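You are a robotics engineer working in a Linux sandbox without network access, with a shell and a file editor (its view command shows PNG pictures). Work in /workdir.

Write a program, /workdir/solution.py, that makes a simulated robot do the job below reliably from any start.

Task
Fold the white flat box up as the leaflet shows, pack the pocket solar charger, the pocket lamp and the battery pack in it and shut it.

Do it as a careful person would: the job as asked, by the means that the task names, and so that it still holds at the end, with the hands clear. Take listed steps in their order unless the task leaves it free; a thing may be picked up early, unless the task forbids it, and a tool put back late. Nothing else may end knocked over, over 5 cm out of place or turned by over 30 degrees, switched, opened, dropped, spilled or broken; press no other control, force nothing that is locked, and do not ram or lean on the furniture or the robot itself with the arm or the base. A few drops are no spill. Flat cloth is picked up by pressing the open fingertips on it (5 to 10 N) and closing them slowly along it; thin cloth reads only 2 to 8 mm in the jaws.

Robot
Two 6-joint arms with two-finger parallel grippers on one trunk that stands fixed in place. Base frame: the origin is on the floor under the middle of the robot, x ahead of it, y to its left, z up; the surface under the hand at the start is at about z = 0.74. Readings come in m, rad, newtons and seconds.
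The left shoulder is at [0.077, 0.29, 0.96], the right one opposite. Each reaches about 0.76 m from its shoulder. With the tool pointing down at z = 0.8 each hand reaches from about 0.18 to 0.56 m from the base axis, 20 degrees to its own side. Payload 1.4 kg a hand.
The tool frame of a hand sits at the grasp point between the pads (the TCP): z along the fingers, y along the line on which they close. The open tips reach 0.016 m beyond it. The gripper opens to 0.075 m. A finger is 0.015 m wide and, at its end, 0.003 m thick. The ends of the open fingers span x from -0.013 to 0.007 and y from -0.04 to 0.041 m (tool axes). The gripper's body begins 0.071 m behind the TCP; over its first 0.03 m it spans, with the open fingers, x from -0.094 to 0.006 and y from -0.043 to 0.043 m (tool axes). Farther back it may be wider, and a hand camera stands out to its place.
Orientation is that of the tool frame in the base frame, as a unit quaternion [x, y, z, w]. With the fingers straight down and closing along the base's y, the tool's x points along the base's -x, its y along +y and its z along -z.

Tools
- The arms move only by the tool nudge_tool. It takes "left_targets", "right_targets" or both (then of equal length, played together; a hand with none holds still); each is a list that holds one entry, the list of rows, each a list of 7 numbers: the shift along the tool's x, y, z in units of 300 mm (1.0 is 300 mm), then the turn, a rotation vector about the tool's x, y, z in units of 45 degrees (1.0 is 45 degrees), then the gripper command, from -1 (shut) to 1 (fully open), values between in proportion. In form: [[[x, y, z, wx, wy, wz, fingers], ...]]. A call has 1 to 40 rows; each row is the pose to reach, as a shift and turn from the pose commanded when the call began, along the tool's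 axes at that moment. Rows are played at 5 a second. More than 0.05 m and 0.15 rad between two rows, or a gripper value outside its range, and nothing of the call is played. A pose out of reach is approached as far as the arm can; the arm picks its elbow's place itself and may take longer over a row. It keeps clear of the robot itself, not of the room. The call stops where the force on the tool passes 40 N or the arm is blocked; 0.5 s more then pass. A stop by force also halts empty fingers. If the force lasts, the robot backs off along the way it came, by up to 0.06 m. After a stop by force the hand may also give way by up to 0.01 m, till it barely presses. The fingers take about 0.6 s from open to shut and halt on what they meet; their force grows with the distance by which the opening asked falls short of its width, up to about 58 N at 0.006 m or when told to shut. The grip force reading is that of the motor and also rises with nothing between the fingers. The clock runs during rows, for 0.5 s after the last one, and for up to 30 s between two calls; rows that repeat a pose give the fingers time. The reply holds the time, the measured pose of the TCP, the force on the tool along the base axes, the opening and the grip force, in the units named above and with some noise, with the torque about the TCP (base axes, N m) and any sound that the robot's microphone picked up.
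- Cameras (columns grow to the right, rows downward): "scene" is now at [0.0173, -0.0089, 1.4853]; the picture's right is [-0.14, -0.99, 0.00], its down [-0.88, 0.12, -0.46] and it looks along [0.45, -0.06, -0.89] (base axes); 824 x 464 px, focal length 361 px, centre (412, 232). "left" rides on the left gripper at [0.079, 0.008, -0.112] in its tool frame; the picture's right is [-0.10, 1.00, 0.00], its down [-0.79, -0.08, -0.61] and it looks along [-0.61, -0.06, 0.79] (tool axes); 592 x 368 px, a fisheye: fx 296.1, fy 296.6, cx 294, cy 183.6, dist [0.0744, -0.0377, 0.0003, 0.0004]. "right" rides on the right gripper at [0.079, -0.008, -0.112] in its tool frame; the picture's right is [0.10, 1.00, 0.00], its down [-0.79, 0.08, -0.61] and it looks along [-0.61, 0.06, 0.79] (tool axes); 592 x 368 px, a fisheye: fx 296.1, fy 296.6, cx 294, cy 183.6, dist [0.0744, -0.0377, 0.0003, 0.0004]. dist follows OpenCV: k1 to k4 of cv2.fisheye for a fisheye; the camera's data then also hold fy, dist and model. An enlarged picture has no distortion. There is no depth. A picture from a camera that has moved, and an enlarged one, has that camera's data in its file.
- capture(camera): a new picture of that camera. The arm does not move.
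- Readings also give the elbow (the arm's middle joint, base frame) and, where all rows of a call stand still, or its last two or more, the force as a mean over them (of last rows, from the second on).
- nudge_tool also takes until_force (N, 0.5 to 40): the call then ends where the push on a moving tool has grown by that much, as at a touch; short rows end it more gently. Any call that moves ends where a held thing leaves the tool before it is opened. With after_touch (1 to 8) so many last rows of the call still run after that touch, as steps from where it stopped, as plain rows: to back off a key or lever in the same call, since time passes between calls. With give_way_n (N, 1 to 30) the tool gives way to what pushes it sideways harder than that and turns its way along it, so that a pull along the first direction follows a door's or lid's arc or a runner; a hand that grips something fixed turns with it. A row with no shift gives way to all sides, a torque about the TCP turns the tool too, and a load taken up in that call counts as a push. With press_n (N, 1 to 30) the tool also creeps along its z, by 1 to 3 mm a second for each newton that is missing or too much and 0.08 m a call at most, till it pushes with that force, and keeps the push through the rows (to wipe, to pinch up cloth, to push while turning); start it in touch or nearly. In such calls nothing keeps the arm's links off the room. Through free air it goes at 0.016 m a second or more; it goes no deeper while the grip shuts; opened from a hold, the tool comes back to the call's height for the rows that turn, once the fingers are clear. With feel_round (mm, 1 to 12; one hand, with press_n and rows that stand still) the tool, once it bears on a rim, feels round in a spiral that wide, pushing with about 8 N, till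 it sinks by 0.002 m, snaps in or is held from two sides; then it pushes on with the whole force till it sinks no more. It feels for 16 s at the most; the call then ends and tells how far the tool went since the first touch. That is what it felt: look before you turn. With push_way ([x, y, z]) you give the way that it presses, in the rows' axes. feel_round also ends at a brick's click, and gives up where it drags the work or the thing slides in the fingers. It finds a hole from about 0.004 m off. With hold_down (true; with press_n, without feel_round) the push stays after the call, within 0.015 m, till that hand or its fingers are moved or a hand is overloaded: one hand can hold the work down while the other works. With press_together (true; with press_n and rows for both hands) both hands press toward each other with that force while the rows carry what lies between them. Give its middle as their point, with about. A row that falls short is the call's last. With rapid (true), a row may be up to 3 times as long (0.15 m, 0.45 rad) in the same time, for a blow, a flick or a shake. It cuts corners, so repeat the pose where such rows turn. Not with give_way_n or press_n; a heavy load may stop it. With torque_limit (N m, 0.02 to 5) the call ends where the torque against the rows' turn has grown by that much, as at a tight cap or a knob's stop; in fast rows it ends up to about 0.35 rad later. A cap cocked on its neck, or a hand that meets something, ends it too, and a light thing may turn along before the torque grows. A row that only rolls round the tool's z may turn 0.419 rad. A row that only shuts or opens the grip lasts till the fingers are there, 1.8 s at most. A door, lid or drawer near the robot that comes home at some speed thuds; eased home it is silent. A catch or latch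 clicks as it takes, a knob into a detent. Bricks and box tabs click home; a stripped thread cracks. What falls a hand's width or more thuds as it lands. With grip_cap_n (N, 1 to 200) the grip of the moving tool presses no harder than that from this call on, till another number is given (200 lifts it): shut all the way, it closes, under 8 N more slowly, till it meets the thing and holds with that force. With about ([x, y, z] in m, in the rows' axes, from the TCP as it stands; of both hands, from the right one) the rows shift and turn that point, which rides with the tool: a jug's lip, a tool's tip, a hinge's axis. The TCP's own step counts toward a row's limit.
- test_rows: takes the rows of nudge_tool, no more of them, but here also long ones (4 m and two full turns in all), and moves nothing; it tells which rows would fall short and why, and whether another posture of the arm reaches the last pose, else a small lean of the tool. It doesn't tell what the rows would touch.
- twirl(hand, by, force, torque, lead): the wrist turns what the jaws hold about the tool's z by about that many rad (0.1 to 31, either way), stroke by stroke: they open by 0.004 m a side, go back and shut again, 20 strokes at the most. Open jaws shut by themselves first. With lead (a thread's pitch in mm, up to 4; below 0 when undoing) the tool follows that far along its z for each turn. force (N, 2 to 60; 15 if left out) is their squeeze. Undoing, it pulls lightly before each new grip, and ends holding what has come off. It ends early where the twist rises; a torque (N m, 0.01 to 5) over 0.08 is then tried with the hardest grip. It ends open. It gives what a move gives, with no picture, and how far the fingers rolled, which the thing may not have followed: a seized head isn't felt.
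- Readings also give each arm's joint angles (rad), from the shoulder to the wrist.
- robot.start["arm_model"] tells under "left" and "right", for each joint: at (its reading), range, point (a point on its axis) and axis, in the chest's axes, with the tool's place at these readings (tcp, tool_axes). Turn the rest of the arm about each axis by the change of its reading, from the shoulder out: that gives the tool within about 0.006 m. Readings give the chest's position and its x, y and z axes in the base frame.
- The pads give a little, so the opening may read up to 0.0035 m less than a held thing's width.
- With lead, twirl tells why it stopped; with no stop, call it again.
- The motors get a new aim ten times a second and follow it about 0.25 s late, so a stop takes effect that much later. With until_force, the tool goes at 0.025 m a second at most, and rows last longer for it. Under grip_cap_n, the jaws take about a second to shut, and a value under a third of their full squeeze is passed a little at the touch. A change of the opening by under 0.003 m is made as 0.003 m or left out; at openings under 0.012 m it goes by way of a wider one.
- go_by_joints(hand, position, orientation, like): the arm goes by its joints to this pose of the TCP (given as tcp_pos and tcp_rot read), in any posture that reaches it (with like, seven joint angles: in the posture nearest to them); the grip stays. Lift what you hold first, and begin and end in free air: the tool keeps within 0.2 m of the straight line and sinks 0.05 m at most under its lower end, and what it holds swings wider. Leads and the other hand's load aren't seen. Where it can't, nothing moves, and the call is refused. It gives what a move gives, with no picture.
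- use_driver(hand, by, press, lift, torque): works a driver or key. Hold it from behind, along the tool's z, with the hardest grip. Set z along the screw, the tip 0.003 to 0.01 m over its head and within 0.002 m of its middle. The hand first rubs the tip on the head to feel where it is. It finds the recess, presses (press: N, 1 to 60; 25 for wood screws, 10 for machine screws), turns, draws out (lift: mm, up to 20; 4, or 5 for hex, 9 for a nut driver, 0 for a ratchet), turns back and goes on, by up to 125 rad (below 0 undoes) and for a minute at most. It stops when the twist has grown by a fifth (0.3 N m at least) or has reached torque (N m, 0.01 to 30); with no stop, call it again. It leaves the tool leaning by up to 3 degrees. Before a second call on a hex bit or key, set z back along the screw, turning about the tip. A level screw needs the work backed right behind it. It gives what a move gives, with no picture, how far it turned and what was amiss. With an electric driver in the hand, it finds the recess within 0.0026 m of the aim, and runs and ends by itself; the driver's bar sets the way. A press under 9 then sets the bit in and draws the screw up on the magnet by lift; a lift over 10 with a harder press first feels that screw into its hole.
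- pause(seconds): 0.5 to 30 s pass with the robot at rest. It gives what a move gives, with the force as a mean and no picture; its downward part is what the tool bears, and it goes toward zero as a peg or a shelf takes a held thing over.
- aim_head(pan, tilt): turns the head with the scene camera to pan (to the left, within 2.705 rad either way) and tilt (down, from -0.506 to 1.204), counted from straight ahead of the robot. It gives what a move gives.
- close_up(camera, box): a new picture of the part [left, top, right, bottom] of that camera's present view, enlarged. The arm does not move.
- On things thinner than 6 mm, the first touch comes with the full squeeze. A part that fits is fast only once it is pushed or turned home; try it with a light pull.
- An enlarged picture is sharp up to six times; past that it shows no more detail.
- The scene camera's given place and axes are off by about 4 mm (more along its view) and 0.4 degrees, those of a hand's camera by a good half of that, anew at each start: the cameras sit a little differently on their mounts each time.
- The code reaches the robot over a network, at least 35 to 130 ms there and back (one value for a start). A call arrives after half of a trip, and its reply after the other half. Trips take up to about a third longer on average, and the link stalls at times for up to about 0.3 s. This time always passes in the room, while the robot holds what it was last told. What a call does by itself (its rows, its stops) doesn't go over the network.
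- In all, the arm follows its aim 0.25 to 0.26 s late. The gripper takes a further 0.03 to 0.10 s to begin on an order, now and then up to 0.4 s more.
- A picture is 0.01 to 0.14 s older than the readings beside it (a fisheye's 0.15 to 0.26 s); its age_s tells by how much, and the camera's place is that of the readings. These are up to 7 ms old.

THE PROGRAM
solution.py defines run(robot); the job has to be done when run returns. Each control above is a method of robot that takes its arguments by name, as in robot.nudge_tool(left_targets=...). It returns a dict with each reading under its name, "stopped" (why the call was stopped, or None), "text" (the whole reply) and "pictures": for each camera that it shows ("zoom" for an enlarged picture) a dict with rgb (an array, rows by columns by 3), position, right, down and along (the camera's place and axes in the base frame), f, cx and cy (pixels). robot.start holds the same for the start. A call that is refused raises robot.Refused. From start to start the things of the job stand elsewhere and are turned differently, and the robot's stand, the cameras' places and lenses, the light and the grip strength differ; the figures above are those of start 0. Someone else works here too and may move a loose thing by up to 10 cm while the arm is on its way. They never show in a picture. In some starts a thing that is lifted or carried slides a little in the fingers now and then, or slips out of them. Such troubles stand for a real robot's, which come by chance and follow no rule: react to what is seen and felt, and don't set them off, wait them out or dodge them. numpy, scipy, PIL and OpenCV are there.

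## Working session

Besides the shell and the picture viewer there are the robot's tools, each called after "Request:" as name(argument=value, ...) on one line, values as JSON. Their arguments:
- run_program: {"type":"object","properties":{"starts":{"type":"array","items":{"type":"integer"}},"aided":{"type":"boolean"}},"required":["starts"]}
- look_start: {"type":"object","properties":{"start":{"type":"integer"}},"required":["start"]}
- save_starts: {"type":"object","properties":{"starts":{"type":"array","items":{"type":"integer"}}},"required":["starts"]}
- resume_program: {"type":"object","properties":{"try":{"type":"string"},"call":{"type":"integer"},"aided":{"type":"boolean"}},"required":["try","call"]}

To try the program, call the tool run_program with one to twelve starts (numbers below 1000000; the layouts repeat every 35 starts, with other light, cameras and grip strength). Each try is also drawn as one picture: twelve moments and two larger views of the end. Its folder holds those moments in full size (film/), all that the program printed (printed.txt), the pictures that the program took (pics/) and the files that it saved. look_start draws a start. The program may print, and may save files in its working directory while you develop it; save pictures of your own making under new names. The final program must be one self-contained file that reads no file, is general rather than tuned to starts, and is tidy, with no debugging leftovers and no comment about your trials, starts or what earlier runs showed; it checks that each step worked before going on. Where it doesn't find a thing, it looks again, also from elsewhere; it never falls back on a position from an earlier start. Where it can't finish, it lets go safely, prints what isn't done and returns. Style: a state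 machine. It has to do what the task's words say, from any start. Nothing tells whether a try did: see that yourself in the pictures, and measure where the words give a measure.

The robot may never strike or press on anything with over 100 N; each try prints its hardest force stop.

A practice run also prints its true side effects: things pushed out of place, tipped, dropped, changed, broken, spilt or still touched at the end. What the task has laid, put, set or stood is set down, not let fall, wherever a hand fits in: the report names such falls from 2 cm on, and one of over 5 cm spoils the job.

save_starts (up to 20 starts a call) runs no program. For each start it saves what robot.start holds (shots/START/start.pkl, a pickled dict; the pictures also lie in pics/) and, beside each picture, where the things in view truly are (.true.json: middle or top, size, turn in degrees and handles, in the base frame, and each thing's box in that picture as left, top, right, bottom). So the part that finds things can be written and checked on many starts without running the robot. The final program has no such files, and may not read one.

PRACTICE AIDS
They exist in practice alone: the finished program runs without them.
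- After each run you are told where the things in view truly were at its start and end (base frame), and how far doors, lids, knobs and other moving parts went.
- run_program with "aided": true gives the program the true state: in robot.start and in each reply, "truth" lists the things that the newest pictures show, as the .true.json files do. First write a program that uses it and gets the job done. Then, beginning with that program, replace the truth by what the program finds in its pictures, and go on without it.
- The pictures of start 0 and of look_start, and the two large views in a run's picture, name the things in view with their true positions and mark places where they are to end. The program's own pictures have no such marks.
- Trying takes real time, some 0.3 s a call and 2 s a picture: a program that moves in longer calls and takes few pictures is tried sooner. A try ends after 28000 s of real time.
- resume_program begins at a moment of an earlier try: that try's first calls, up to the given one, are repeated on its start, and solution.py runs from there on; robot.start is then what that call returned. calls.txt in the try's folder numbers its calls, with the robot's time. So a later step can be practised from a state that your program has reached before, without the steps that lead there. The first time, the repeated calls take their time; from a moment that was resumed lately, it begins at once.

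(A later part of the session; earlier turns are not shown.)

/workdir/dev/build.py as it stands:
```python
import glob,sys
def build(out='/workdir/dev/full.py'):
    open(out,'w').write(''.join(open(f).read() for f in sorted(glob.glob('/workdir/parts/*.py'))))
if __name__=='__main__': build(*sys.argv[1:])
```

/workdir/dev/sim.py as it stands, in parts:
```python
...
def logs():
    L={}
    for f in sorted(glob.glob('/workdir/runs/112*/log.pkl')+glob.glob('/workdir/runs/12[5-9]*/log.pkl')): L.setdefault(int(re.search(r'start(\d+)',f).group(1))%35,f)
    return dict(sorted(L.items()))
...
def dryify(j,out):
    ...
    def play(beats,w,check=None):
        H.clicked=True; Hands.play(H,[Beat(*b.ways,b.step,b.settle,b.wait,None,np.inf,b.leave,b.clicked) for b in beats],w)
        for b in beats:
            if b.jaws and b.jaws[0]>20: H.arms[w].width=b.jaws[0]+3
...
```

```bash
cd /workdir; cat parts/25_play.py parts/29_room.py; cat dev/dj.py dev/sv.py dev/hz.py dev/ed.py
```

```text
def item_grip(size, tilt, back, skew=None):
    """A grip across a thing that lies along its frame's x axis. With a skew it is a stretch for the thing's near end."""
    width, slack = size[1], abs(skew or 0) * 0.8
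    R = tool(180 * back + (skew or 0), tilt)
    u, z = (9 - tilt / 4, 4 + max(drop(R, 0) - 2, 0)) if skew is None else (10, 6 + drop(R, 0))
    p, wide = rz(180 * back) @ vec(u, (skew or 0) * -0.14, z), min(width + 22 + slack, 75)
    take = [Beat([(p + up(75), R, wide), (p + up(40),)], settle=True),
            Beat([(p,)] + still(4, width - 5), step=12, jaws=(width - 4.5, width + 2.5 + slack))]
    return Grip(take, Way(p + up(28), R, width - 5),
                [Beat([(p + up(12),), (p + up(2 if skew is None else 0),), ()], step=8),
                 Beat(still(3, min(width + 7 + slack, 75)) + [(p + up(75),)], step=25)])


# ---------------------------------------------------------------------------------------------------- the hands

class Hands(Body):
    """Plays skills, and finds ways through free air between them."""

    def __init__(self, robot):
        super().__init__(robot)
        self.room = None

    def sweep(self, hand, q, stops, gap):
        """Fingertip poses along which the joints turn evenly from stop to stop, never dipping between them."""
        arm, ways = self.arms[hand], []
        for stop in stops:
            goal, low = arm.posture(stop.p, stop.R)[0], min(arm.true_tip(q)[0][2], stop.p[2])
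            for share in np.linspace(0, 1, int(abs(goal - q).max() / 0.12) + 2)[1:-1]:
                p, R = arm.true_tip(q + share * (goal - q))
                ways.append(Way(np.maximum(p, (-np.inf, -np.inf, low)), R, gap))
            ways.append(Way(stop.p, stop.R, gap))
            q = goal
        return ways

    def route(self, hand, goal, over=110):
        """The ways from where a hand is to a pose, over the things on the table and clear of the other arm."""
        arm, other = self.arms[hand], self.arms[OTHER[hand]].figure()
        here = arm.aim
        if np.linalg.norm((goal.p - here.p)[:2]) < 40 and np.linalg.norm(turn_of(here.R.T @ goal.R)) < 0.5:
            return [goal]
        ends = [Way(np.maximum(w.p, (-np.inf, -np.inf, over)), w.R) for w in (here, goal)]
        ends = [high if arm.posture(high.p, high.R)[1] > 1 else w for high, w in zip(ends, (here, goal))]
        first, last = arm.posture(ends[0].p, here.R)[0], arm.posture(*ends[1][:2])[0]
        midways, best = [arm.true_tip(first + share * (last - first)) for share in (0.25, 0.75)], None
        detours = [[]] + [[Way(np.maximum(p, (-np.inf, -np.inf, over)) + up(rise) - pull * unit((p - arm.points[0]) * (1, 1, 0)), R)
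                           for p, R in midways] for rise in (0, 60, 120) for pull in (50, 100, 0, 160, -50)] + [[arm.rest()]]
        for detour in detours:
            ways = [Way(ends[0].p, here.R)] + self.sweep(hand, first, detour + ends[1:], goal.gap)
            p, R = np.array([w.p for w in ways]), np.array([w.R for w in ways])
            _, joints, corners = arm.posture(p, R)
            balls = arm.balls(p, R, 50, corners)
            room = min(apart(balls, other).min() - 10, 10 * joints.min(),
                       self.room.clearance(balls).min() if self.room else np.inf)
            if best is None or room > best[0] + 3:
                best = room, ways
            if room > 12:
                break
        if best[0] < -15:
            raise Trouble("the %s hand finds no free way" % hand)
        return best[1] + [goal]

    def go(self, hand, goal):
        self.move({hand: self.route(hand, goal)})
        self.arms[hand].anchor()
        self.arms[hand].parked = False

    def park(self, *hands):
        for hand in hands or HANDS:
            if not self.arms[hand].parked:
                self.go(hand, self.arms[hand].rest())
                self.arms[hand].parked = True

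    def let_go(self):
        """Wherever the hands are: stop pushing, open what they hold and draw them back."""
        busy = {h: arm for h, arm in self.arms.items() if not arm.parked}
        for arm in busy.values():
            arm.restart()
        if busy:
            self.move({h: [Way()] * 2 + [Way(gap=max(arm.gap, arm.width + 24 * (arm.width > 0.8)))] * 4
                       for h, arm in busy.items()})
        for hand, arm in sorted(busy.items(), key=lambda item: -item[1].aim.p[2]):
            p, R = arm.aim[:2]
            if p[2] < 100:
                self.move({hand: [Way(p - 35 * R[:, 2]), Way((p - 35 * R[:, 2]) * (1, 1, 0) + up(max(p[2] + 35, 100)))]}, 20)

    def play(self, beats, worker, check=None):
        """Play a skill. The check is made as soon as a hand has settled over its work."""
        for beat in beats:
            if beat.clicked not in (None, self.clicked):
                continue
            ways = {h: w for h, w in zip((worker, OTHER[worker]), beat.ways) if w}
            for hand, (first, *_) in ways.items():
                if self.arms[hand].parked:
                    self.go(hand, first)
            self.move(ways, beat.step)
            if beat.settle:
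                self.settle(list(ways))
                if check:
                    check = check()
            if beat.wait:
                self.wait(beat.wait)
            arm = self.arms[next(iter(ways))]
            if beat.jaws and not beat.jaws[0] <= arm.width <= beat.jaws[1]:
                raise Trouble("the %s jaws read %.1f mm" % (arm.name, arm.width))
            if beat.leave:
                self.park(arm.name)


# ---------------------------------------------------------------------------------------------------- the room

CELL, CORNER = 5, vec(-100, -1000)
PLAN = np.stack(np.meshgrid(np.arange(-100, 1000, CELL), np.arange(-1000, 600, CELL), 0.0, indexing="ij"), -1)[:, :, 0]
PLATFORM = vec((170, -410, 125), (170, 410, 125), (-200, 410, 125), (-200, -410, 125))


def cells(points):
    """Places as pixels of a picture of the table from above."""
    return (points[..., 1::-1] - CORNER[::-1]) / CELL


def lookup(field, points):
    i = np.clip(np.int32((points[..., :2] - CORNER) / CELL + 0.5), 0, np.array(field.shape[:2]) - 1)
    return field[i[..., 0], i[..., 1]]


def empty_plan():
    return np.zeros(PLAN.shape[:2], np.uint8)


def distance_from(mask):
    return cv2.distanceTransform(np.uint8(mask == 0), cv2.DIST_L2, 5) * CELL


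def tones(rgb, blur=0.8):
    """The logarithm of the brightness, and how much bluer than red each pixel is."""
    r, g, b = np.moveaxis(np.log(cv2.GaussianBlur(np.float32(rgb), (0, 0), blur) + 8), -1, 0)
    return np.stack([(r + g + b) / 3, b - r], -1)


class Room:
    """The table top, and the things on and behind it that must not be touched."""

    LAYER, TALLEST = 20, 280

    def __init__(self, sights, loose):
        bare = np.any([sight.bare_table() for sight in sights], 0)
        eye, movable = sights[0].view, empty_plan()
        self.in_view = distance_from(~sights[0].in_view())
        for shape in loose:
            paint_hull(movable, cells(eye.shade(shape)), 1)
        movable = distance_from(movable) < 13
        covered = paint_hull(empty_plan(), cells(eye.shade(PLATFORM)), 1) > 0
        solid = ndimage.binary_opening(bare, np.ones((4, 4)))
        labels, _ = ndimage.label(solid | movable)
        hull = cv2.convexHull(np.float32(PLAN[solid & np.isin(labels, labels[movable])][:, :2]))[:, 0]
        top = paint(empty_plan(), cells(hull), 1)
        self.inside = distance_from(1 - top) - distance_from(top)
        behind = np.zeros_like(bare)
        for a, b in zip(hull, np.roll(hull, -1, 0)):
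            outward = unit(b - a)[::-1] * (1, -1)
            if outward @ unit(a + b) > 0.75 and np.linalg.norm(b - a) > 60:
                behind |= (PLAN[..., :2] - a) @ outward > 0
        bare = ndimage.binary_dilation(bare) | movable | covered
        self.taken = column = ~bare & ((self.inside > 12) | behind)
        layers = []
        for z in range(0, 2 * self.TALLEST, self.LAYER):
            layers.append(column & (z <= self.TALLEST))
            column = column & ~lookup(bare, eye.shade(PLAN + up(z + self.LAYER / 2)))
        self.space = ndimage.distance_transform_edt(~np.stack(layers, -1), (CELL, CELL, self.LAYER)).astype(np.float32)

    def distance(self, points):
        i = np.clip(np.int32((points - (*CORNER, 0)) / (CELL, CELL, self.LAYER) + 0.5), 0, np.array(self.space.shape) - 1)
        return self.space[i[..., 0], i[..., 1], i[..., 2]]

    def clearance(self, balls, push=0):
        """The room that an arm has to the things, the robot's platform and the table."""
        balls, radii = balls[..., :Arm.BELOW_ELBOW, :], Arm.RADII[:Arm.BELOW_ELBOW]
        platform = np.linalg.norm(np.maximum(balls[..., ::2] - PLATFORM[0, ::2], 0), axis=-1) - 2 * push
        room = (np.minimum(platform, self.distance(balls)) - radii).min(-1)
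        return np.minimum(room, 2 * ((balls[..., 2] - radii)[..., Arm.FINGERS:Arm.HAND].min(-1) - 3))
"""the job with logging and checkpoints; truth is only printed"""
from hz import *
import full,time,traceback
from p1 import tf,TN
from p3 import LONG
BACK={v:k for k,v in LONG.items()}
class Rec:
    def __init__(s,robot,start=None): s.r=robot; s.start=start or robot.start; s.Refused=robot.Refused; s.n=0; s.truth={}; s.clock=0; s.log=[]; s.f=open('trace.txt','w'); s.note(robot.start)
    def note(s,r):
        for t in r.get('truth') or []: s.truth[t['name'].replace('white flat box ','')]=t
        s.clock=r.get('clock',s.clock)
    def say(s,*a): print(*a,file=s.f,flush=True)
    def __getattr__(s,name):
        def f(**kw):
            r=getattr(s.r,name)(**kw); s.n+=1; s.note(r)
            if s.n<30: s.log.append((name,kw,r))
            if r.get('stopped'): s.say('   STOP',s.n,r['stopped'][:90])
            for l in r['text'].split('\n'):
                if any(k in l.lower() for k in('heard','out of reach')): s.say('   TEXT',s.n,l[:160])
            return r
        return f
def instrument(j,r):
    H,E=j.hands,j.eyes; f=lambda v:'(%.0f %.0f %.0f)'%tuple(v); r.last={}; r.bias=r.__dict__.get('bias')
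    def tang(): return {SHORT[k]:t['now'] for k,t in r.truth.items() if k in SHORT}
    def off():
        if 'white flat box' not in r.truth or E.box is None or r.bias is None: return ''
        t=r.truth['white flat box']; p=tf(t)+r.bias; d=E.box.inner(p*(1,1,0)); dy=wrap(p[2]-E.box.pose[2])
        return '' if abs(d).max()<2.5 and abs(dy)<1 and not t['tilt'] else 'box(%.0f %.0f %.0f|%s)'%(d[0],d[1],dy,t['tilt'])
    def play(beats,w,check=None):
        for i,b in enumerate(beats):
            n=r.n
            try: Hands.play(H,[b],w,check if b.settle else None)
            finally:
                if b.settle: check=None
                a=tang(); ch=' '.join('%s %.0f'%(k,v) for k,v in a.items() if abs(v-r.last.get(k,0))>2); r.last.update({k:v for k,v in a.items() if abs(v-r.last.get(k,0))>2})
                if r.n>n: r.say('  %d #%d'%(i,r.n),' '.join('%s%s F%s w%.1f'%(h[0],f(E.box.inner(a.tip()[0])),f(a.push@E.box.axes),a.width) for h,a in H.arms.items() if not a.parked),ch,off())
            if r.__dict__.get('fails') and r.fails[0]==i: r.fails.pop(0); raise Trouble('injected')
    H.play=play
    agree=Sight.agreement
    def agreement(s,pose,angles):
        v=agree(s,pose,angles); r.say('  agree #%d %.2f'%(r.n,v)); return v
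    Sight.agreement=agreement
    ci=E.confirm_item
    def confirm_item(n,c):
        fr=ci(n,c); r.say('  confirm',n,fr.pose-E.items[n].pose); return fr
    E.confirm_item=confirm_item
    def wrap_state(name):
        g=getattr(j,name)
        def state():
            tag=''
            if name=='haul': tag='H%s(%.0f,%.0f,%.0f)'%(j.task.worker[0],*j.path[-1])
            if name=='shift': tag='S%s%d:%s(%.0f,%.0f)'%(j.task.worker[0],j.task.grip.slant(),j.item[0],*j.target.pose[:2])
            if name in('fold','pack'): tag='%s/%s%.0f'%(''.join(w[0] for w in j.step.name.split()[-2:] if w!='the'),j.task.worker[0],j.planner.ease(j.task,E.box.pose)[0])
            if tag:
                r.tags=r.__dict__.get('tags',[])+[name+(j.item if name=='shift' else '' if name=='haul' else j.step.name)]
                if len(r.tags)>4 and len(set(r.tags[-5:]))==1: print('LOOP'); return None
                r.say('==',tag,'#%d t%.0f'%(r.n,r.clock),E.box.pose,j.step.tasks(j.planner).index(j.task) if name=='fold' else ''); print(tag,end=' ')
            if name=='choose': ck(j,r)
            if name=='recover': r.say('== recover #%d'%r.n)
            free=j.expected[1] if j.expected else []
            try: nxt=g()
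            except Trouble as e: r.say('TROUBLE #%d'%r.n,e); print('#%d'%r.n,end=' '); raise
            if name=='survey':
                if r.truth: r.bias=E.box.pose-tf(r.truth['white flat box'])
                pickle.dump((r.start,r.log),open('log.pkl','wb'))
            if name=='calibrate': r.say('cal',[(len(c.sightings),np.degrees(c.arm.errors[:6]),c.arm.errors[6:9],'%.2f'%np.sqrt(np.mean(c.misses(c.arm.errors/c.DOUBT)[18:]**2))) for c in j.calibrations.values() if c.sightings])
            if name=='inspect':
                a=tang(); txt=' '.join('%s%.0f'%(BACK[k],E.angles[k])+('/%.0f'%a[BACK[k]] if BACK[k] in a and abs(a[BACK[k]]-E.angles[k])>4 else '') for k in free)
                r.say('  seen #%d'%r.n,E.box.pose,txt,off(),*['%s%s'%(n[0],f(E.box.inner(fr.origin)+up(wrap(2*(fr.pose[2]-E.box.pose[2]))/2))) for n,fr in E.items.items() if E.in_tray(fr)])
                if txt: print('[%s]'%txt,end=' ')
            return nxt
        state.__name__=name; setattr(j,name,state)
    for n in 'survey calibrate inspect choose fold haul shift pack recover'.split(): wrap_state(n)
def ck(j,r):
    os.makedirs('ck',exist_ok=True); E={k:v for k,v in j.eyes.__dict__.items() if k not in('hands','room','confirm_item')}
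    if not os.path.exists('ck/room.pkl'): pickle.dump((r.start,j.eyes.room),open('ck/room.pkl','wb'))
    pickle.dump((j.hands.arms,j.calibrations,E,len(j.stages),r.truth,r.bias),open('ck/%d.pkl'%r.n,'wb'))
def restore(robot,run,n):
    d='/workdir/runs/%s/ck/'%run; start,room=pickle.load(open(d+'room.pkl','rb')); arms,cal,E,ns,truth,bias=pickle.load(open(d+'%d.pkl'%n,'rb'))
    r=Rec(robot,start); r.n=n; r.truth={**truth,**r.truth}; r.bias=bias; j=Job(r); j.hands.arms=arms; j.calibrations=cal; j.eyes.__dict__.update(E); j.hands.room=j.eyes.room=room
    j.planner=Planner(arms,j.eyes); j.stages=j.stages[-ns:]; j.uncalibrated=[]; return j,r
def go(j,r):
    instrument(j,r)
    try: j.run()
    except Exception: traceback.print_exc(limit=-4); raise
    finally: print('t%.0f'%r.clock)
def run(robot):
    r=Rec(robot); go(Job(r),r)
class Halt(BaseException): pass
def resume(run,n,moves=99,prepare=None):
    def f(robot):
        j,r=restore(robot,run,n); choose=j.choose; count=[0]
        def limited():
            count[0]+=1
            return choose() if count[0]<=moves else None
        j.choose=limited; j.survey=lambda:j.choose
        if prepare: prepare(j,r)
        b=r.bias; instrument(j,r); j.survey=lambda:j.choose; j.run(); print('t%.0f'%r.clock); robot.aim_head(pan=2.5,tilt=0)
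    return f
def fail(*beats):
    def prepare(j,r): r.fails=list(beats)
    return prepare
def jolt(du=0,dv=0,dyaw=0,**arms):
    """perturb the believed box pose, and the arms' believed tips (box axes)"""
    def prepare(j,r):
        b=j.eyes.box
        for h,d in arms.items(): a=j.hands.arms[h]; a.errors[6:9]-=b.axes@vec(*d); a.restart()
        j.eyes.box=Frame(*b.outer((du,dv,0))[:2],b.pose[2]+dyaw)
    return prepare
class Lab:
    """free experiments from a checkpoint"""
    def __init__(s,robot,run,n): s.j,s.r=restore(robot,run,n); s.H,s.E=s.j.hands,s.j.eyes
    def rep(s,tag='',*keys):
        f=lambda v:'(%.1f %.1f %.1f)'%tuple(v); E=s.E; t=s.r.truth['white flat box']; p=tf(t)+s.r.bias; d=E.box.inner(p*(1,1,0))
        a={SHORT[k]:t['now'] for k,t in s.r.truth.items() if k in SHORT}
        print(tag,' '.join('%s%s F(%.0f %.0f %.0f) w%.1f'%(h[0],f(E.box.inner(a.tip()[0])),*(a.push@E.box.axes),a.width) for h,a in s.H.arms.items() if not a.parked),'b(%.0f %.0f %.0f)'%(d[0],d[1],wrap(p[2]-E.box.pose[2])),' '.join('%s%.0f'%(k,a[k]) for k in keys if k in a))
    def do(s,beats,hand,side=-1,v=True,keys=()):
        for i,b in enumerate(within(s.E.box,on_side(side,beats))):
            try: s.H.play([b],hand)
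            finally:
                if v: s.rep(' %d'%i,*keys)
    def snap(s,h): return s.H.call('capture',camera=h)
def lab(f,run,n):
    def g(robot):
        b=Lab(robot,run,n)
        try: f(b)
        except Trouble as e: print('TROUBLE',b.r.n,e)
        print('t%.0f'%b.r.clock)
    return g
"""survey only"""
from hz import *
class Rec:
    def __init__(s,robot): s.r=robot; s.log=[]; s.start=robot.start; s.Refused=robot.Refused
    def __getattr__(s,name):
        def f(**kw):
            r=getattr(s.r,name)(**kw); s.log.append((name,kw,r)); return r
        return f
def run(robot):
    r=Rec(robot); j=Job(r)
    try:
        j.survey(); j.inspect(); T={t['name']:t for x in [(0,0,r.start)]+r.log for t in x[2].get('truth') or []}
        from p1 import tf,TN
        print(j.eyes.box.pose-tf(T['white flat box']),*[(j.eyes.items[n].pose-tf(T[TN[n]])+(0,0,90))%(1e9,1e9,180)*(0,0,1)-(0,0,90)+(j.eyes.items[n].pose-tf(T[TN[n]]))*(1,1,0) for n in ITEMS],sum('pictures' in x[2] and len(x[2]['pictures']) for x in r.log))
    except Trouble as e: print('TROUBLE',e)
    finally:
        pickle.dump((r.start,r.log),open('log.pkl','wb')); robot.aim_head(pan=2.5,tilt=0)
"""dev harness on top of parts/"""
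import sys,os,pickle; sys.path.insert(0,'/workdir/dev')
from full import *
np.set_printoptions(precision=1,suppress=True,linewidth=200)
SHORT={'right side':'rs','left side':'ls','right front ear':'rfe','left front ear':'lfe','right back ear':'rbe','left back ear':'lbe','front wall':'fw','wall top':'wt','inner wall':'iw','back wall':'bw','lid':'lid','right lid wing':'rw','left lid wing':'lw','lid flap':'fl'}
CAL={'left':vec(0.2,0.3,0.5,3.7,-0.4,-2.0, 19.7,2.2,-4.2, 0.8,-0.8,0),'right':vec(0.2,-0.1,0.5,0,0.9,-0.1, 3.6,1.4,-3.3, -0.1,-0.4,0)}
class NoRoom:
    def clearance(s,balls,push=0):
        b=balls[...,:17,:]; r=Arm.RADII[:17]
        return np.minimum((np.hypot(np.maximum(b[...,0]-170,0),np.maximum(b[...,2]-130,0))-r).min(-1)-2*push,2*((b[...,2]-r)[...,4:13].min(-1)-3))
class Dev(Hands):
    def __init__(s,robot,cal=True):
        Hands.__init__(s,robot); s.n=0; s.truth={}; s.note(robot.start); s.scene={k:v for k,v in robot.start['pictures']['scene'].items() if k!='rgb'}
        s.room=NoRoom()
        for h,a in s.arms.items():
            c=CAL[h]*cal; a.errors[:12]=np.r_[np.radians(c[:6]),c[6:9],np.radians(c[9:])]; a.restart()
        s.find()
    def note(s,r):
        for t in r.get('truth') or []: s.truth[t['name'].replace('white flat box ','')]=t
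    def call(s,name,**kw):
        r=Hands.call(s,name,**kw); s.n+=1; s.note(r); s.clock=r.get('clock',0)
        if r.get('stopped'): print(' STOP',s.n,r['stopped'][:90])
        for l in r['text'].split('\n'):
            if any(k in l.lower() for k in('click','sound','thud','out of reach')): print(' TEXT',l[:200])
        return r
    def find(s):
        t=s.truth['white flat box']; s.box=Frame(t['centre'][0]*1000,t['centre'][1]*1000,wrap(t['yaw']+90))
    def item(s,name):
        t=s.truth[name]; return Frame(t['centre'][0]*1000,t['centre'][1]*1000,wrap(t['yaw']+90))
    def ang(s,*keys):
        a={SHORT[k]:t['now'] for k,t in s.truth.items() if k in SHORT}
        return ' '.join('%s %.0f'%(k,a[k]) for k in (keys or a) if k in a and (keys or abs(a[k])>1))
    def rep(s,tag='',*keys):
        t=s.truth['white flat box']; f=lambda v:'(%.0f %.0f %.0f)'%tuple(v); d=s.box.inner(vec(*t['centre'])*1000-TABLE); dy=wrap(t['yaw']+90-s.box.pose[2])
        mvd='' if abs(d[:2]).max()<1.5 and not t['tilt'] and abs(dy)<0.6 else 'box %s %.0f %s'%(f(d),dy,t['tilt'])
        print(tag,'t%.0f'%s.clock,' '.join('%s%s F%s w%.1f'%(h[0],f(s.box.inner(a.tip()[0])),f(a.push@s.box.axes),a.width) for h,a in s.arms.items() if not a.parked),s.ang(*keys),mvd)
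    def do(s,beats,hand,side=-1,v=True,keys=()):
        for i,b in enumerate(within(s.box,on_side(side,beats))):
            try: s.play([b],hand)
            finally:
                if v: s.rep(' %d'%i,*keys)
    def look(s,half=170,at=(20,0,20)):
        c=s.scene; d=(s.box.outer(at)+TABLE)/1000-c['position']; z=d@c['along']; u=c['cx']+c['f']*(d@c['right'])/z; v=c['cy']+c['f']*(d@c['down'])/z
        hh=c['f']*half/1000/z; hw=hh*824/464; u=np.clip(u,hw,824-hw); v=np.clip(v,hh,464-hh)
        return s.call('close_up',camera='scene',box=[int(u-hw),int(v-hh),int(u+hw),int(v+hh)])
    def ck(s,name):
        os.makedirs('ck',exist_ok=True); pickle.dump({k:v for k,v in s.__dict__.items() if k!='robot'},open('ck/%s.pkl'%name,'wb')); print('CK',name,'call',s.n)
def unpack(cls,ck):
    b=cls.__new__(cls); b.__dict__.update(pickle.load(open('/workdir/runs/%s.pkl'%ck.replace(':','/ck/'),'rb')))
    for h,a in b.arms.items(): a.side=1 if h=='left' else -1
    return b
def exp(f,ck=None):
    def run(robot):
        if ck: b=unpack(Dev,ck); b.robot=robot
        else: b=Dev(robot)
        try: f(b)
        except Trouble as e: print('TROUBLE at call',b.n,e); b.look()
    return run
class FakeRobot:
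    """follows the commands exactly"""
    class Refused(Exception): pass
    def __init__(s,start): s.start=start
def dry(f,ck=None,shot=28):
    import json
    class Dry(Dev):
        def call(s,name,**kw): return {'text':'','stopped':None}
        def find(s):
            if not hasattr(s,'box'): Dev.find(s)
        def rep(s,*a): pass
        def ck(s,*a): pass
        def settle(s,h): s.rows=getattr(s,'rows',0)+7
        def play(s,beats,w):
            for b in beats: b.jaws=None
            Dev.play(s,beats,w)
        def move(s,ways,step=45):
            path={}
            for h,w in ways.items():
                a=s.arms[h]; cmds,st=a.plan(w,step); a.aim,a.q,a.heading=st; a.told=cmds[-1][:2]; a.gap=a.width=cmds[-1][2]
                a.read_p,a.read_R=a.chain(a.q)[:2]; a.read_q=a.q; path[h]=cmds
            s.n+=1; n=max(map(len,path.values())); S={}; s.rows=getattr(s,'rows',0)+n+3
            for h,a in s.arms.items():
                c=path.get(h) or [(*a.told,0)]; c=c+c[-1:]*(n-len(c)); R=np.array([x[1] for x in c]); p=np.array([x[0] for x in c])+R@TIP
                q,m,co=a.posture(p,R); S[h]=a.balls(p,R,40,co); x=s.room.clearance(S[h]).min()
                if h in path and (m.min()<4 or x<5): print('  ! call',s.n,h,'margin %.0f x %.0f'%(m.min(),x),p[m.argmin()],np.degrees(q[m.argmin()]))
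            d=apart(S['left'],S['right']).min()
            if d<25: print('  ! call',s.n,'arms %.0f'%d)
    if ck: b=unpack(Dry,ck)
    else:
        st=pickle.load(open('/workdir/shots/%d/start.pkl'%shot,'rb')); st['truth']=json.load(open('/workdir/shots/%d/pics/000_scene.true.json'%shot))['things']; b=Dry(FakeRobot(st))
    try: f(b)
    except Trouble as e: print('TROUBLE after call',b.n,e)
    print('dry end',b.n,'seconds',b.rows/5)
def both(name,f,ck=None):
    if name=='__main__': dry(f,ck)
    return exp(f,ck)
WIDTH={'pocket solar charger':48,'pocket lamp':34,'battery pack':38}
def carry(b,name,to,tilt,back,hand):
    g=item_grip(WIDTH[name],tilt,back); F=b.item(name)
    b.play(within(F,g.take),hand); T=Frame(*to); b.move({hand:F.ways([g.carry])+T.ways([g.carry])}); b.play(within(T,g.let),hand); b.arms[hand].parked=True
def haul(b,g,to,hand):
    b.play(within(b.box,g.take),hand); a=b.box.pose; d=vec(*to)-a; d[2]=wrap(d[2]); n=int(max(np.hypot(*d[:2])/20,abs(d[2])/6))+1
    b.move({hand:[Frame(*(a+d*k/n)).ways([g.carry])[0] for k in range(n+1)]}); b.box=Frame(*to); b.play(within(b.box,g.let),hand); b.rep('hauled'); b.find()
def choose(b,tasks,at=None):
    P=(b.box.pose if at is None else vec(*at))[None]
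    e={k:Task(*t).ease(b.arms,b.room,P)[0] for k,t in tasks.items()}; k=max(e,key=e.get); print('choose',k,'%.0f'%e[k]); return tasks[k]
def move_to(b,grips,to):
    a=b.box.pose; d=vec(*to)-a; d[2]=wrap(d[2]); P=np.array([a+d*k/6 for k in range(7)])
    e={(i,h):Task(g.take+g.let,h).ease(b.arms,b.room,P).min() for i,g in enumerate(grips) for h in HANDS}; k=max(e,key=e.get); print('grip',k,'%.0f'%e[k])
    haul(b,grips[k[0]],to,k[1]); b.park(); b.look(); b.find()
def step(b,tasks,*keys,v=True):
    beats,h=choose(b,tasks); b.do(beats,h,keys=keys,v=v); b.park(); b.look(); b.rep('end'); b.find()
def ears(side): return {(h,u,hd,t,tl):(on_side(side,fold_ears(grip_on_side(1,wall_grip(u,-97,tool(hd,t),CARD)),{-1:0,1:0},tl)),h) for h in HANDS for u in (-25,25) for hd in (0,180) for t in (5,28) for tl in (5,18)}
def fronts(): return {(s,h,gh,gt,t,ph,pt):(on_side(s,roll_front(wall_grip(20,-97,tool(gh,gt),CARD),t,tool(ph,pt))),h) for s in (-1,1) for h in HANDS for gh in (0,) for gt in (5,28) for t in (-5,8,20) for ph,pt in ((-90,5),(90,5),(-90,14))}
def locks(): return {(h,hd,t,l):(lock_front(tool(hd,t,l)),h) for h in HANDS for hd,t in ((180,0),(0,0),(0,20)) for l in (-25,0,25)}
def wings(side): return {(h,gv,gh,gt,hd,t):(on_side(side,fold_edge(wall_grip(-53,gv,tool(gh,gt),DOUBLE_WALL),Frame(165,-92,0),102,hd,t)),h) for h in HANDS for gv in (-60,) for gh in (90,-90) for gt in (5,28) for hd in (0,180) for t in (5,20,35)}
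def flaps(): return {(h,gv,gh,gt,hd,t):(fold_edge(wall_grip(-53,gv,tool(gh,gt),DOUBLE_WALL),Frame(204.6,0,90),140,hd,t),h) for h in HANDS for gv in (-60,60) for gh in (90,-90) for gt in (5,28) for hd in (0,180) for t in (5,20,35)}

def shuts(ts=(10,25),prs=(-13,13),pls=(22,35)): return {(s,h,t,pr,pl):(on_side(s,shut_lid(78,t,pr,pl)),h) for s in (-1,1) for h in HANDS for t in ts for pr in prs for pl in pls}
SLOT={'pocket solar charger':-51,'pocket lamp':5,'battery pack':56}
def pack(b,name):
    F=b.item(name); best=None
    for h in HANDS:
        for tilt in (0,10):
            for back in (0,1):
                for flip in (0,180):
                    g=item_grip(WIDTH[name],tilt,back); T=Frame(*b.box.outer((8,SLOT[name],0))[:2],b.box.pose[2]+flip)
                    e=min(Task(g.take,h).ease(b.arms,b.room,F.pose[None])[0],Task(g.take,h).ease(b.arms,b.room,T.pose[None])[0])-tilt/5
                    if best is None or e>best[0]: best=e,h,tilt,back,flip,g,T
    e,h,tilt,back,flip,g,T=best; print('pack',name,best[:5])
    b.play(within(F,g.take),h); b.rep('took'); high=g.carry._replace(p=g.carry.p+up(55))
    b.move({h:F.ways([high])}); b.move({h:b.route(h,T.ways([high])[0],85)}); b.settle([h])
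    b.play(within(T,g.let),h); b.rep('put'); b.arms[h].parked=True
def path(f): return '/workdir/parts/'+f+('' if f.endswith('.py') else '.py')
def sub(f,a,b,n=1):
    s=open(path(f)).read(); assert s.count(a)==n,(f,a,s.count(a)); open(path(f),'w').write(s.replace(a,b))
def span(f,a,b,new):
    s=open(path(f)).read(); i=s.index(a); j=s.index(b,i) if b else len(s); open(path(f),'w').write(s[:i]+new+s[j:])
```

```bash
cd /workdir; cat parts/30_plan.py
```

```text
# ---------------------------------------------------------------------------------------------------- the planning

def solid(points, radii=0):
    """Balls as rows of x, y, z and radius."""
    return np.c_[points, np.broadcast_to(radii, len(points))]


class Task:
    """A skill given to one hand, with the poses that stand for it when places are compared."""

    def __init__(self, beats, worker, grip=None):
        self.beats, self.worker, self.grip, self.failures = beats, worker, grip, 0
        self.hands = (worker, OTHER[worker])
        self.poses, self.pairs = ([], []), set()
        last, index = [Way(), Way()], [None, None]
        for beat in beats:
            for i in range(max(map(len, beat.ways))):
                for role, ways in enumerate(beat.ways):
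                    if i < len(ways):
                        last[role] = follow(last[role], ways[i])
                        index[role] = self.keep(role, last[role])
                if None not in index:
                    self.pairs.add(tuple(index))
            if beat.leave:
                index[0 if beat.ways[0] else 1] = None
        self.balls = np.concatenate([solid(Arm.hand(*way[:3]), Arm.RADII[:Arm.HAND]) for way in sum(self.poses, [])])

    def keep(self, role, way):
        for i, known in enumerate(self.poses[role]):
            if np.linalg.norm(known.p - way.p) < 14 and np.trace(known.R.T @ way.R) > 1 + 2 * cosd(7):
                if np.linalg.norm(way.force) > np.linalg.norm(known.force):
                    self.poses[role][i] = known._replace(force=way.force)
                return i
        self.poses[role].append(way)
        return len(self.poses[role]) - 1

    def gap_to(self, places, points):
        """For many places: the least room between the hands and some points."""
        return (KDTree(points).query(placed(np.atleast_2d(places), self.balls[:, :3]))[0] - self.balls[:, 3]).min(1)

    def low_balls(self, frame):
        low = self.balls[self.balls[:, 2] - self.balls[:, 3] < 26]
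        return solid(frame.outer(low[:, :3]), low[:, 3])

    def ease(self, arms, room, places, least=0):
        """For many places: the degrees left to the joints' limits, or less where room is short. Rough under least."""
        ease, alive, spin = np.full(len(places), 20.0), np.arange(len(places)), spins(places)

        def tip(way):
            return spin[alive] @ way.p + places[alive] * (1, 1, 0), spin[alive] @ way.R

        def joints(role, way):
            return arms[self.hands[role]].posture(*tip(way))[1]

        def figure(role, way):
            arm, pose = arms[self.hands[role]], tip(way)
            return arm.balls(*pose, way.gap, arm.posture(*pose)[2])

        def elbow_room(role, way):
            balls = figure(role, way)
            space = room.clearance(balls, np.linalg.norm(way.force))
            return (np.minimum(space, lookup(room.inside, balls[:, :2]).min(1) - 3) if way.force[2] < -2.5 else space) / 2

        def between_arms(a, b):
            return apart(figure(0, self.poses[0][a]), figure(1, self.poses[1][b])) / 2 - 3

        everyone = [(role, way) for role in (0, 1) for way in self.poses[role]]
        for test, cases in ((joints, [case for k in range(4) for case in everyone[k::4]]), (elbow_room, everyone),
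                            (between_arms, self.pairs)):
            for case in cases:
                if len(alive):
                    ease[alive] = np.minimum(ease[alive], test(*case))
                    alive = alive[ease[alive] > least]
        return ease - 4 * self.failures


def tasks_of(skills):
    return [Task(beats, hand) for beats in skills for hand in HANDS]


def grip_tasks(grips):
    return [Task(grip.take + grip.let, hand, grip) for grip in grips for hand in HANDS]


@functools.lru_cache(None)
def lifts(name, tilts=(0, 15, 30), skews=(None,)):
    return grip_tasks([item_grip(ITEMS[name].size, *how) for how in itertools.product(tilts, (0, 1), skews)])


def box_grips(angles):
    """The ways to hold the box in its present shape."""
    standing = [side for side, name in SIDES.items() if angles[name + " side"] > 68]
    flat = [side for side, name in SIDES.items() if angles[name + " side"] < 14]
    return side_grips(standing) + ear_grips(flat) + (front_grips() if angles["front wall"] > 80 else [])


def grid(*axes):
    return np.stack(np.meshgrid(*axes, indexing="ij"), -1).astype(float)


def swept(shapes, balls=()):
    """The distance of each cell of the plan from some outlines and balls."""
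    mask = empty_plan()
    for shape in shapes:
        paint_hull(mask, cells(shape), 1)
    for ball in balls:
        cv2.circle(mask, tuple(np.int32(cells(ball[:3]).round()).tolist()), int(round(ball[3] / CELL)), 1, -1)
    return distance_from(mask)


class Planner:
    """Chooses skills, places for the box with the hauls that lead there, and places for things in the way."""

    ENOUGH, GOOD = 1.5, 5
    TAKE, STEP_SERVED, THING_IN_THE_WAY = 9, 22, 25

    def __init__(self, arms, eyes):
        self.arms, self.eyes, self.room = arms, eyes, eyes.room
        self.stuck = set()

    def ease(self, task, places, least=0):
        return task.ease(self.arms, self.room, np.atleast_2d(places), least)

    def best_ease(self, tasks, places):
        ease = np.zeros(len(places))
        for task in tasks:
            poor = np.flatnonzero(ease < 2 * self.GOOD)
            if len(poor):
                ease[poor] = np.maximum(ease[poor], self.ease(task, places[poor], self.GOOD - 2))
        return ease

    def things(self):
        """The outlines of the things that still lie on the table."""
        return {name: frame.outer(block(ITEMS[name].size)) for name, frame in self.eyes.items.items()
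                if not self.eyes.in_tray(frame)}

    def touched(self, task, frame):
        return [name for name, points in self.things().items() if task.gap_to(frame.pose, points)[0] < 5]

    def pick(self, tasks, frame):
        """The best of some tasks at one place, or None."""
        rated = [(ease, self.touched(task, frame), task) for task in tasks for ease in self.ease(task, frame.pose)
                 if ease >= self.ENOUGH]
        rated = [(min(ease, 14) + ease / 10 - 7 * len(names), task) for ease, names, task in rated
                 if self.stuck.isdisjoint(names)]
        return max(rated, key=lambda r: r[0])[1] if rated else None

    def margins(self, places):
        """How far the box keeps from other things and from the platform, and its middle from the table's edge."""
        points = placed(places, footprint(self.eyes.angles))
        middle = placed(places, [(u, v, 0) for u in (-20, 95) for v in (-55, 55)])
        return np.stack([self.room.distance(points).min(1) - 16, points[..., 0].min(1) - 175,
                         lookup(self.room.inside, middle).min(1) - 15], -1)

    def crowding(self, places, margin, names=ITEMS):
        """How many of some things lie within a margin of the box."""
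        middle = Frame(450, -200, 0)
        near = swept([middle.outer(outline) for outline in outlines(self.eyes.angles).values()]) < margin
        count, spin = np.zeros(len(places)), spins(places)
        for points in [points for name, points in self.things().items() if name in names]:
            count += lookup(near, middle.outer((points[::2] - (places * (1, 1, 0))[:, None]) @ spin)).any(1)
        return count

    def haul_costs(self, mesh, start, grips):
        """Seconds to each place of a mesh, and the way back from it. Layer 0 is the box let go, the others held."""
        places, size = mesh.reshape(-1, 3), mesh[..., 0].size
        margins = self.margins(places)
        allowed = np.flatnonzero((margins >= np.minimum(margins[start] - 3, 0)).all(1))
        toll, index = np.zeros(size), np.arange(size).reshape(mesh.shape[:3])
        toll[allowed] = (3 * self.crowding(places[allowed], 10) + 40 * self.crowding(places[allowed], 10, self.stuck)
                         - np.minimum(margins[allowed], 0).sum(1) / 10)
        edges = [([start], [start], [1])]
        for layer, task in enumerate(grips, 1):
            ease = np.zeros(size)
            ease[allowed] = self.ease(task, places[allowed])
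            held = np.flatnonzero(ease > self.ENOUGH)
            strain = np.maximum(2 * self.GOOD - ease, 0)
            if not len(held):
                continue
            touches = task.gap_to(places[held], np.concatenate([[up(-99)], *self.things().values()])) < 5
            edges.append((held, held + layer * size, self.TAKE + strain[held] + self.THING_IN_THE_WAY * touches))
            for shift in list(itertools.product((-1, 0, 1), repeat=3))[:13]:
                beside = np.roll(index, shift, (0, 1, 2)).ravel()[held]
                ok = (ease[beside] > self.ENOUGH) & (abs(places[beside] - places[held])[:, :2].max(1) < 21)
                a, b = held[ok], beside[ok]
                cost = np.linalg.norm(vec(0.2, 0.2, 0.35) * shift) + (toll + strain / 10)[[a, b]].mean(0)
                edges.append((a + layer * size, b + layer * size, cost))
        a, b, cost = map(np.concatenate, zip(*edges))
        graph = sparse.csr_matrix((cost, (a, b)), shape=[size * (len(grips) + 1)] * 2)
        cost, back = dijkstra(graph, directed=False, indices=start, return_predecessors=True)
        return cost[:size] - np.minimum(margins, 0).sum(1), back

    def hauls(self, stages):
        """Hauls to a place that serves the first stage, and as many of the next as pays. Gives them and the tasks.

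        A stage is a list of steps in free order, and a step a list of tasks to choose from.
        """
        pose, grips = self.eyes.box.pose, grip_tasks(box_grips(self.eyes.angles))
        mesh = grid(np.arange(220, 640, 20) + (pose[0] + 10) % 20 - 10, np.arange(-460, 260, 20) + (pose[1] + 10) % 20 - 10,
                    np.arange(-180, 180, 10) + (pose[2] + 180) % 10)
        places = mesh.reshape(-1, 3)
        start = np.linalg.norm(places - pose, axis=1).argmin()
        cost, back = self.haul_costs(mesh, start, grips)
        cost[start] = np.inf
        alive = np.flatnonzero(np.isfinite(cost))
        for margin, names in ((30, ITEMS), (30, self.stuck), (70, self.stuck), (110, self.stuck), (150, self.stuck)):
            cost[alive] += self.THING_IN_THE_WAY * self.crowding(places[alive], margin, names)
        worth = np.full(len(places), -np.inf)
        for k, stage in enumerate(stages):
            eases = np.array([self.best_ease(tasks, places[alive]) for tasks in stage])
            served = eases > self.GOOD - 2
            gain = (served * (self.STEP_SERVED / len(stage) ** 0.5 - 2.5 * np.maximum(2 * self.GOOD - eases, 0))).sum(0)
            worth[alive] = worth[alive] + gain if k else np.where(served.any(0), gain - cost[alive], -np.inf)
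            alive = alive[served.all(0)]
            if not len(alive):
                break
        if not np.isfinite(worth.max()):
            raise Trouble("no place for the box is within reach")
        nodes = [worth.argmax()]
        while nodes[0] != start:
            nodes.insert(0, back[nodes[0]])
        legs = [(grips[layer - 1], places[np.array(list(leg)) % len(places)])
                for layer, leg in itertools.groupby(nodes, lambda node: node // len(places)) if layer]
        end = Frame(*places[nodes[-1]])
        return legs, [task for stage in stages[:2] for tasks in stage for task in [self.pick(tasks, end)] if task]

    def sweep(self, legs, tasks, frame):
        """The distance of each cell from what some hauls, and then some tasks, pass over."""
        frames = [frame] + [Frame(*pose) for _, path in legs for pose in fine_path(path)]
        balls = [task.low_balls(Frame(*path[end])) for task, path in legs for end in (0, -1)]
        balls += [task.low_balls(frames[-1]) for task in tasks]
        shapes = [f.outer(outline) for f in frames for outline in outlines(self.eyes.angles).values()]
        return swept(shapes, np.concatenate(balls) if balls else ())

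    def in_the_way(self, legs, tasks):
        """The things that the first of some hauls, or else the first of some tasks, would touch."""
        if not legs:
            under = self.sweep([], [], self.eyes.box) == 0
            return self.touched(tasks[0], self.eyes.box) + [n for n, p in self.things().items() if lookup(under, p).any()]
        (task, path), there = legs[0], self.sweep([], [], self.eyes.box)
        passed, end = self.sweep(legs[:1], [], self.eyes.box), self.sweep([], [], Frame(*path[-1]))
        return [name for name, points in self.things().items()
                if lookup(passed, points).min() < min(9, lookup(there, points).min() - 2) or lookup(end, points).min() < 15
                or name in self.touched(task, self.eyes.box)]

    def clutter(self, name):
        """Points on the other things and on the box's raised panels."""
        card = self.eyes.box.outer(footprint(self.eyes.angles))
        return np.concatenate([card[card[:, 2] > 8], [up(-99)]] + [p for n, p in self.things().items() if n != name])

    def takes(self, name, tasks):
        """Those of some grips that can take a thing where it lies, each with its ease."""
        frame, clutter = self.eyes.items[name], self.clutter(name)
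        rated = [(min(self.ease(task, frame.pose)[0], 2 * task.gap_to(frame.pose, clutter)[0] + 8), task) for task in tasks]
        return [(ease, task) for ease, task in rated if ease >= self.ENOUGH]

    def far_things(self):
        """The things that lie where neither hand could lift them."""
        return [name for name in self.things()
                if all(self.ease(task, self.eyes.items[name].pose)[0] < self.ENOUGH + 1 for task in lifts(name))]

    def free_places(self, name):
        """Places on the table and in view where a thing can lie clear of all else."""
        others = swept([self.eyes.box.outer(o) for o in outlines(self.eyes.angles).values()]
                       + [points for n, points in self.things().items() if n != name])
        places = grid(np.arange(220, 700, 20), np.arange(-640, 340, 20), np.arange(-180, 180, 30)).reshape(-1, 3)
        points = placed(places, block(ITEMS[name].size))
        return places[np.min([lookup(self.room.inside, points) - 26, lookup(self.room.in_view, points) - 12,
                              self.room.distance(points) - 25, lookup(others, points) - 24], 0).min(1) > 0]

    def handiness(self, name, places):
        """For many places: the ease with which a thing would be lifted there."""
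        handy, clutter = np.zeros(len(places)), self.clutter(name)
        for task in lifts(name):
            ease = self.ease(task, places) - task.grip.slant() / 10
            better = np.flatnonzero(ease > np.minimum(handy, 8) + 0.5)
            better = better[task.gap_to(places[better], clutter) > 6] if len(better) else better
            handy[better] = ease[better]
        return handy

    def shift(self, name, keep_clear):
        """A grip for a thing and a handy place for it out of the way, or None."""
        places, clutter = self.free_places(name), self.clutter(name)
        clear = lookup(keep_clear, placed(places, block(ITEMS[name].size))).min(1)
        handy = self.handiness(name, places)
        far = np.linalg.norm(places[:, :2] - self.eyes.items[name].pose[:2], axis=1)
        worth = (np.minimum(clear, 60) + 5 * np.minimum(handy, 8) - far / 20
                 + np.minimum(np.linalg.norm(places[:, :2] - (420, -40), axis=1), 400) / 5)
        usable = (handy > 2) & (clear > 16)
        places, worth = places[usable], worth[usable]
        for tasks in (lifts(name, (0, 15, 30, -15, 42)), lifts(name, (36, 46, 53), (0, -14, 14)), lifts(name, (46, 53), (-27, 27))):
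            takes, ratings = self.takes(name, tasks) if len(places) else [], []
            for ease, task in takes:
                ease = np.minimum(self.ease(task, places), ease)
                possible = (ease > self.ENOUGH) & (task.gap_to(places, clutter) > 3)
                ratings.append(np.where(possible, worth + 3 * np.minimum(ease, 8) - task.grip.slant() / 3, -np.inf))
            if np.isfinite(ratings).any():
                take, place = np.unravel_index(np.argmax(ratings), np.shape(ratings))
                return takes[take][1], Frame(*places[place])
        self.stuck.add(name)


def fine_path(path):
    """The poses of a haul, with its corners rounded and at most five degrees between them."""
    path = np.c_[path[:, :2], np.degrees(np.unwrap(np.radians(path[:, 2])))]
    middles = (path[:-1] + path[1:]) / 2
    corners = (middles[:-1] + 2 * path[1:-1] + middles[1:]) / 4
    return np.array([path[0], *(pose for pair in zip(middles, [*corners, path[-1]]) for pose in pair)])
```

```bash
cd /workdir/dev; sed -i "s/b.wait,None,np.inf,b.leave/b.wait,None,b.leave/; s#glob.glob('/workdir/runs/12\[5-9\]\*/log.pkl'))#glob.glob('/workdir/runs/12[5-9]*/log.pkl')+glob.glob('/workdir/runs/14[4-9]*/log.pkl'))#" sim.py; python3 build.py; python3 -c "
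import sim
print({k:v.split('/')[3] for k,v in sim.logs().items()})"; time OMP_NUM_THREADS=1 python3 sim.py 13 14 15 16 17 18 19 20 21 22 23
```

```text
{0: '112_start105', 1: '112_start106', 2: '125_start107', 3: '125_start108', 4: '125_start109', 5: '125_start110', 6: '125_start111', 7: '125_start112', 8: '125_start113', 9: '125_start114', 10: '125_start115', 11: '125_start116', 12: '125_start117', 13: '144_start118', 14: '144_start119', 15: '144_start120', 16: '144_start121', 17: '144_start122', 18: '144_start123', 19: '144_start124', 20: '144_start125', 21: '144_start126', 22: '144_start127', 23: '144_start128'}
13 FAIL 59s cpu5 Hl(564,41,-171) Sl0:b(280,240) rs13 TROUBLE in fold: the right hand finds no free way
14 ok 677s cpu32 Sl46:b(620,200) Hr(456,-78,179) rs10 ls20 Hr(456,-78,-151) re13 Hr(376,-158,109) le7 li7 Hr(396,-178,69) lw14 f18 Hr(396,-38,-61) rw10 sc20 l19 bp20 l10
15 ok 729s cpu26 rs6 Sr30:l(280,-420) Sl30:b(620,140) Hr(441,-52,-32) ls16 re10 Hr(421,-92,58) le12 li8 lw17 f18 Sr15:s(360,-440) Hl(401,128,-72) rw9 sc20 l6 bp20 l8
16 ok 747s cpu33 Sr15:s(260,-420) Hr(459,-88,170) rs9 ls7 Hr(459,-88,-150) re14 Sl0:l(300,200) Hr(419,-68,140) le12 Hr(399,-168,70) li7 lw12 Sl30:b(620,200) f19 Hr(359,-8,30) rw11 sc20 l20 bp12 Hl(399,-8,60) l17
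17 ok 761s cpu31 Hr(344,-114,10) rs6 Sr0:s(280,-420) Sr30:l(400,-440) Hl(404,-74,-20) ls9 Hl(404,-54,-30) re10 Sl30:b(620,140) Hr(424,-94,60) le12 li8 lw17 f20 Hl(404,106,-70) rw9 sc20 l10 bp20 l8
18 FAIL 0s cpu2 TROUBLE in choose: no place for the box is within reach
19 ok 755s cpu27 Hl(441,-52,-20) rs10 !roomr-6 ls12 Hl(421,-52,-30) re10 Sl30:b(620,200) Hr(441,-52,60) le19 li7 Sl0:l(240,40) lw19 Sl42:b(260,-300) f14 Hl(401,48,-0) rw12 sc20 l20 bp15 Hl(401,8,60) l13
20 ok 775s cpu30 Sl15:s(260,180) Sr0:l(280,-420) Hl(426,-56,-18) rs10 ls12 Hl(426,-36,-28) re10 Sl15:b(560,200) Hr(426,-76,62) le11 li8 lw17 Sl15:b(340,180) f20 Hr(346,-16,32) rw11 sc20 l20 bp20 Hl(386,-36,52) l11
21 ok 694s cpu21 rs8 Sr15:l(280,-420) Hr(414,-111,-40) ls8 re12 Sl42:b(260,-300) Hr(414,-91,60) le11 li8 lw18 f20 Hr(374,9,-50) rw18 sc20 l20 bp9 l4
22 ok 834s cpu22 Sr15:b(240,-80) Hr(377,-270,4) Sr0:l(280,-500) rs5 Hr(457,-270,114) Sr30:b(360,-520) Hr(457,-230,174) ls9 Hr(417,-150,-146) re13 Hr(397,-210,-56) Sr0:s(300,-420) Hr(377,-190,24) le6 Hr(377,-190,74) li8 f14 Hr(317,-90,-36) rw10 lw10 sc15 l20 bp19 Hr(377,-190,64) l7
23 ok 652s cpu19 Sl46:l(620,200) rs15 ls3 Hl(416,-37,-29) re10 Hr(416,-137,61) le6 li8 lw15 f20 Hr(396,-17,-59) rw12 sc20 l20 bp20 l11
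real	2m19.999s
user	4m9.695s
sys	0m10.752s
```

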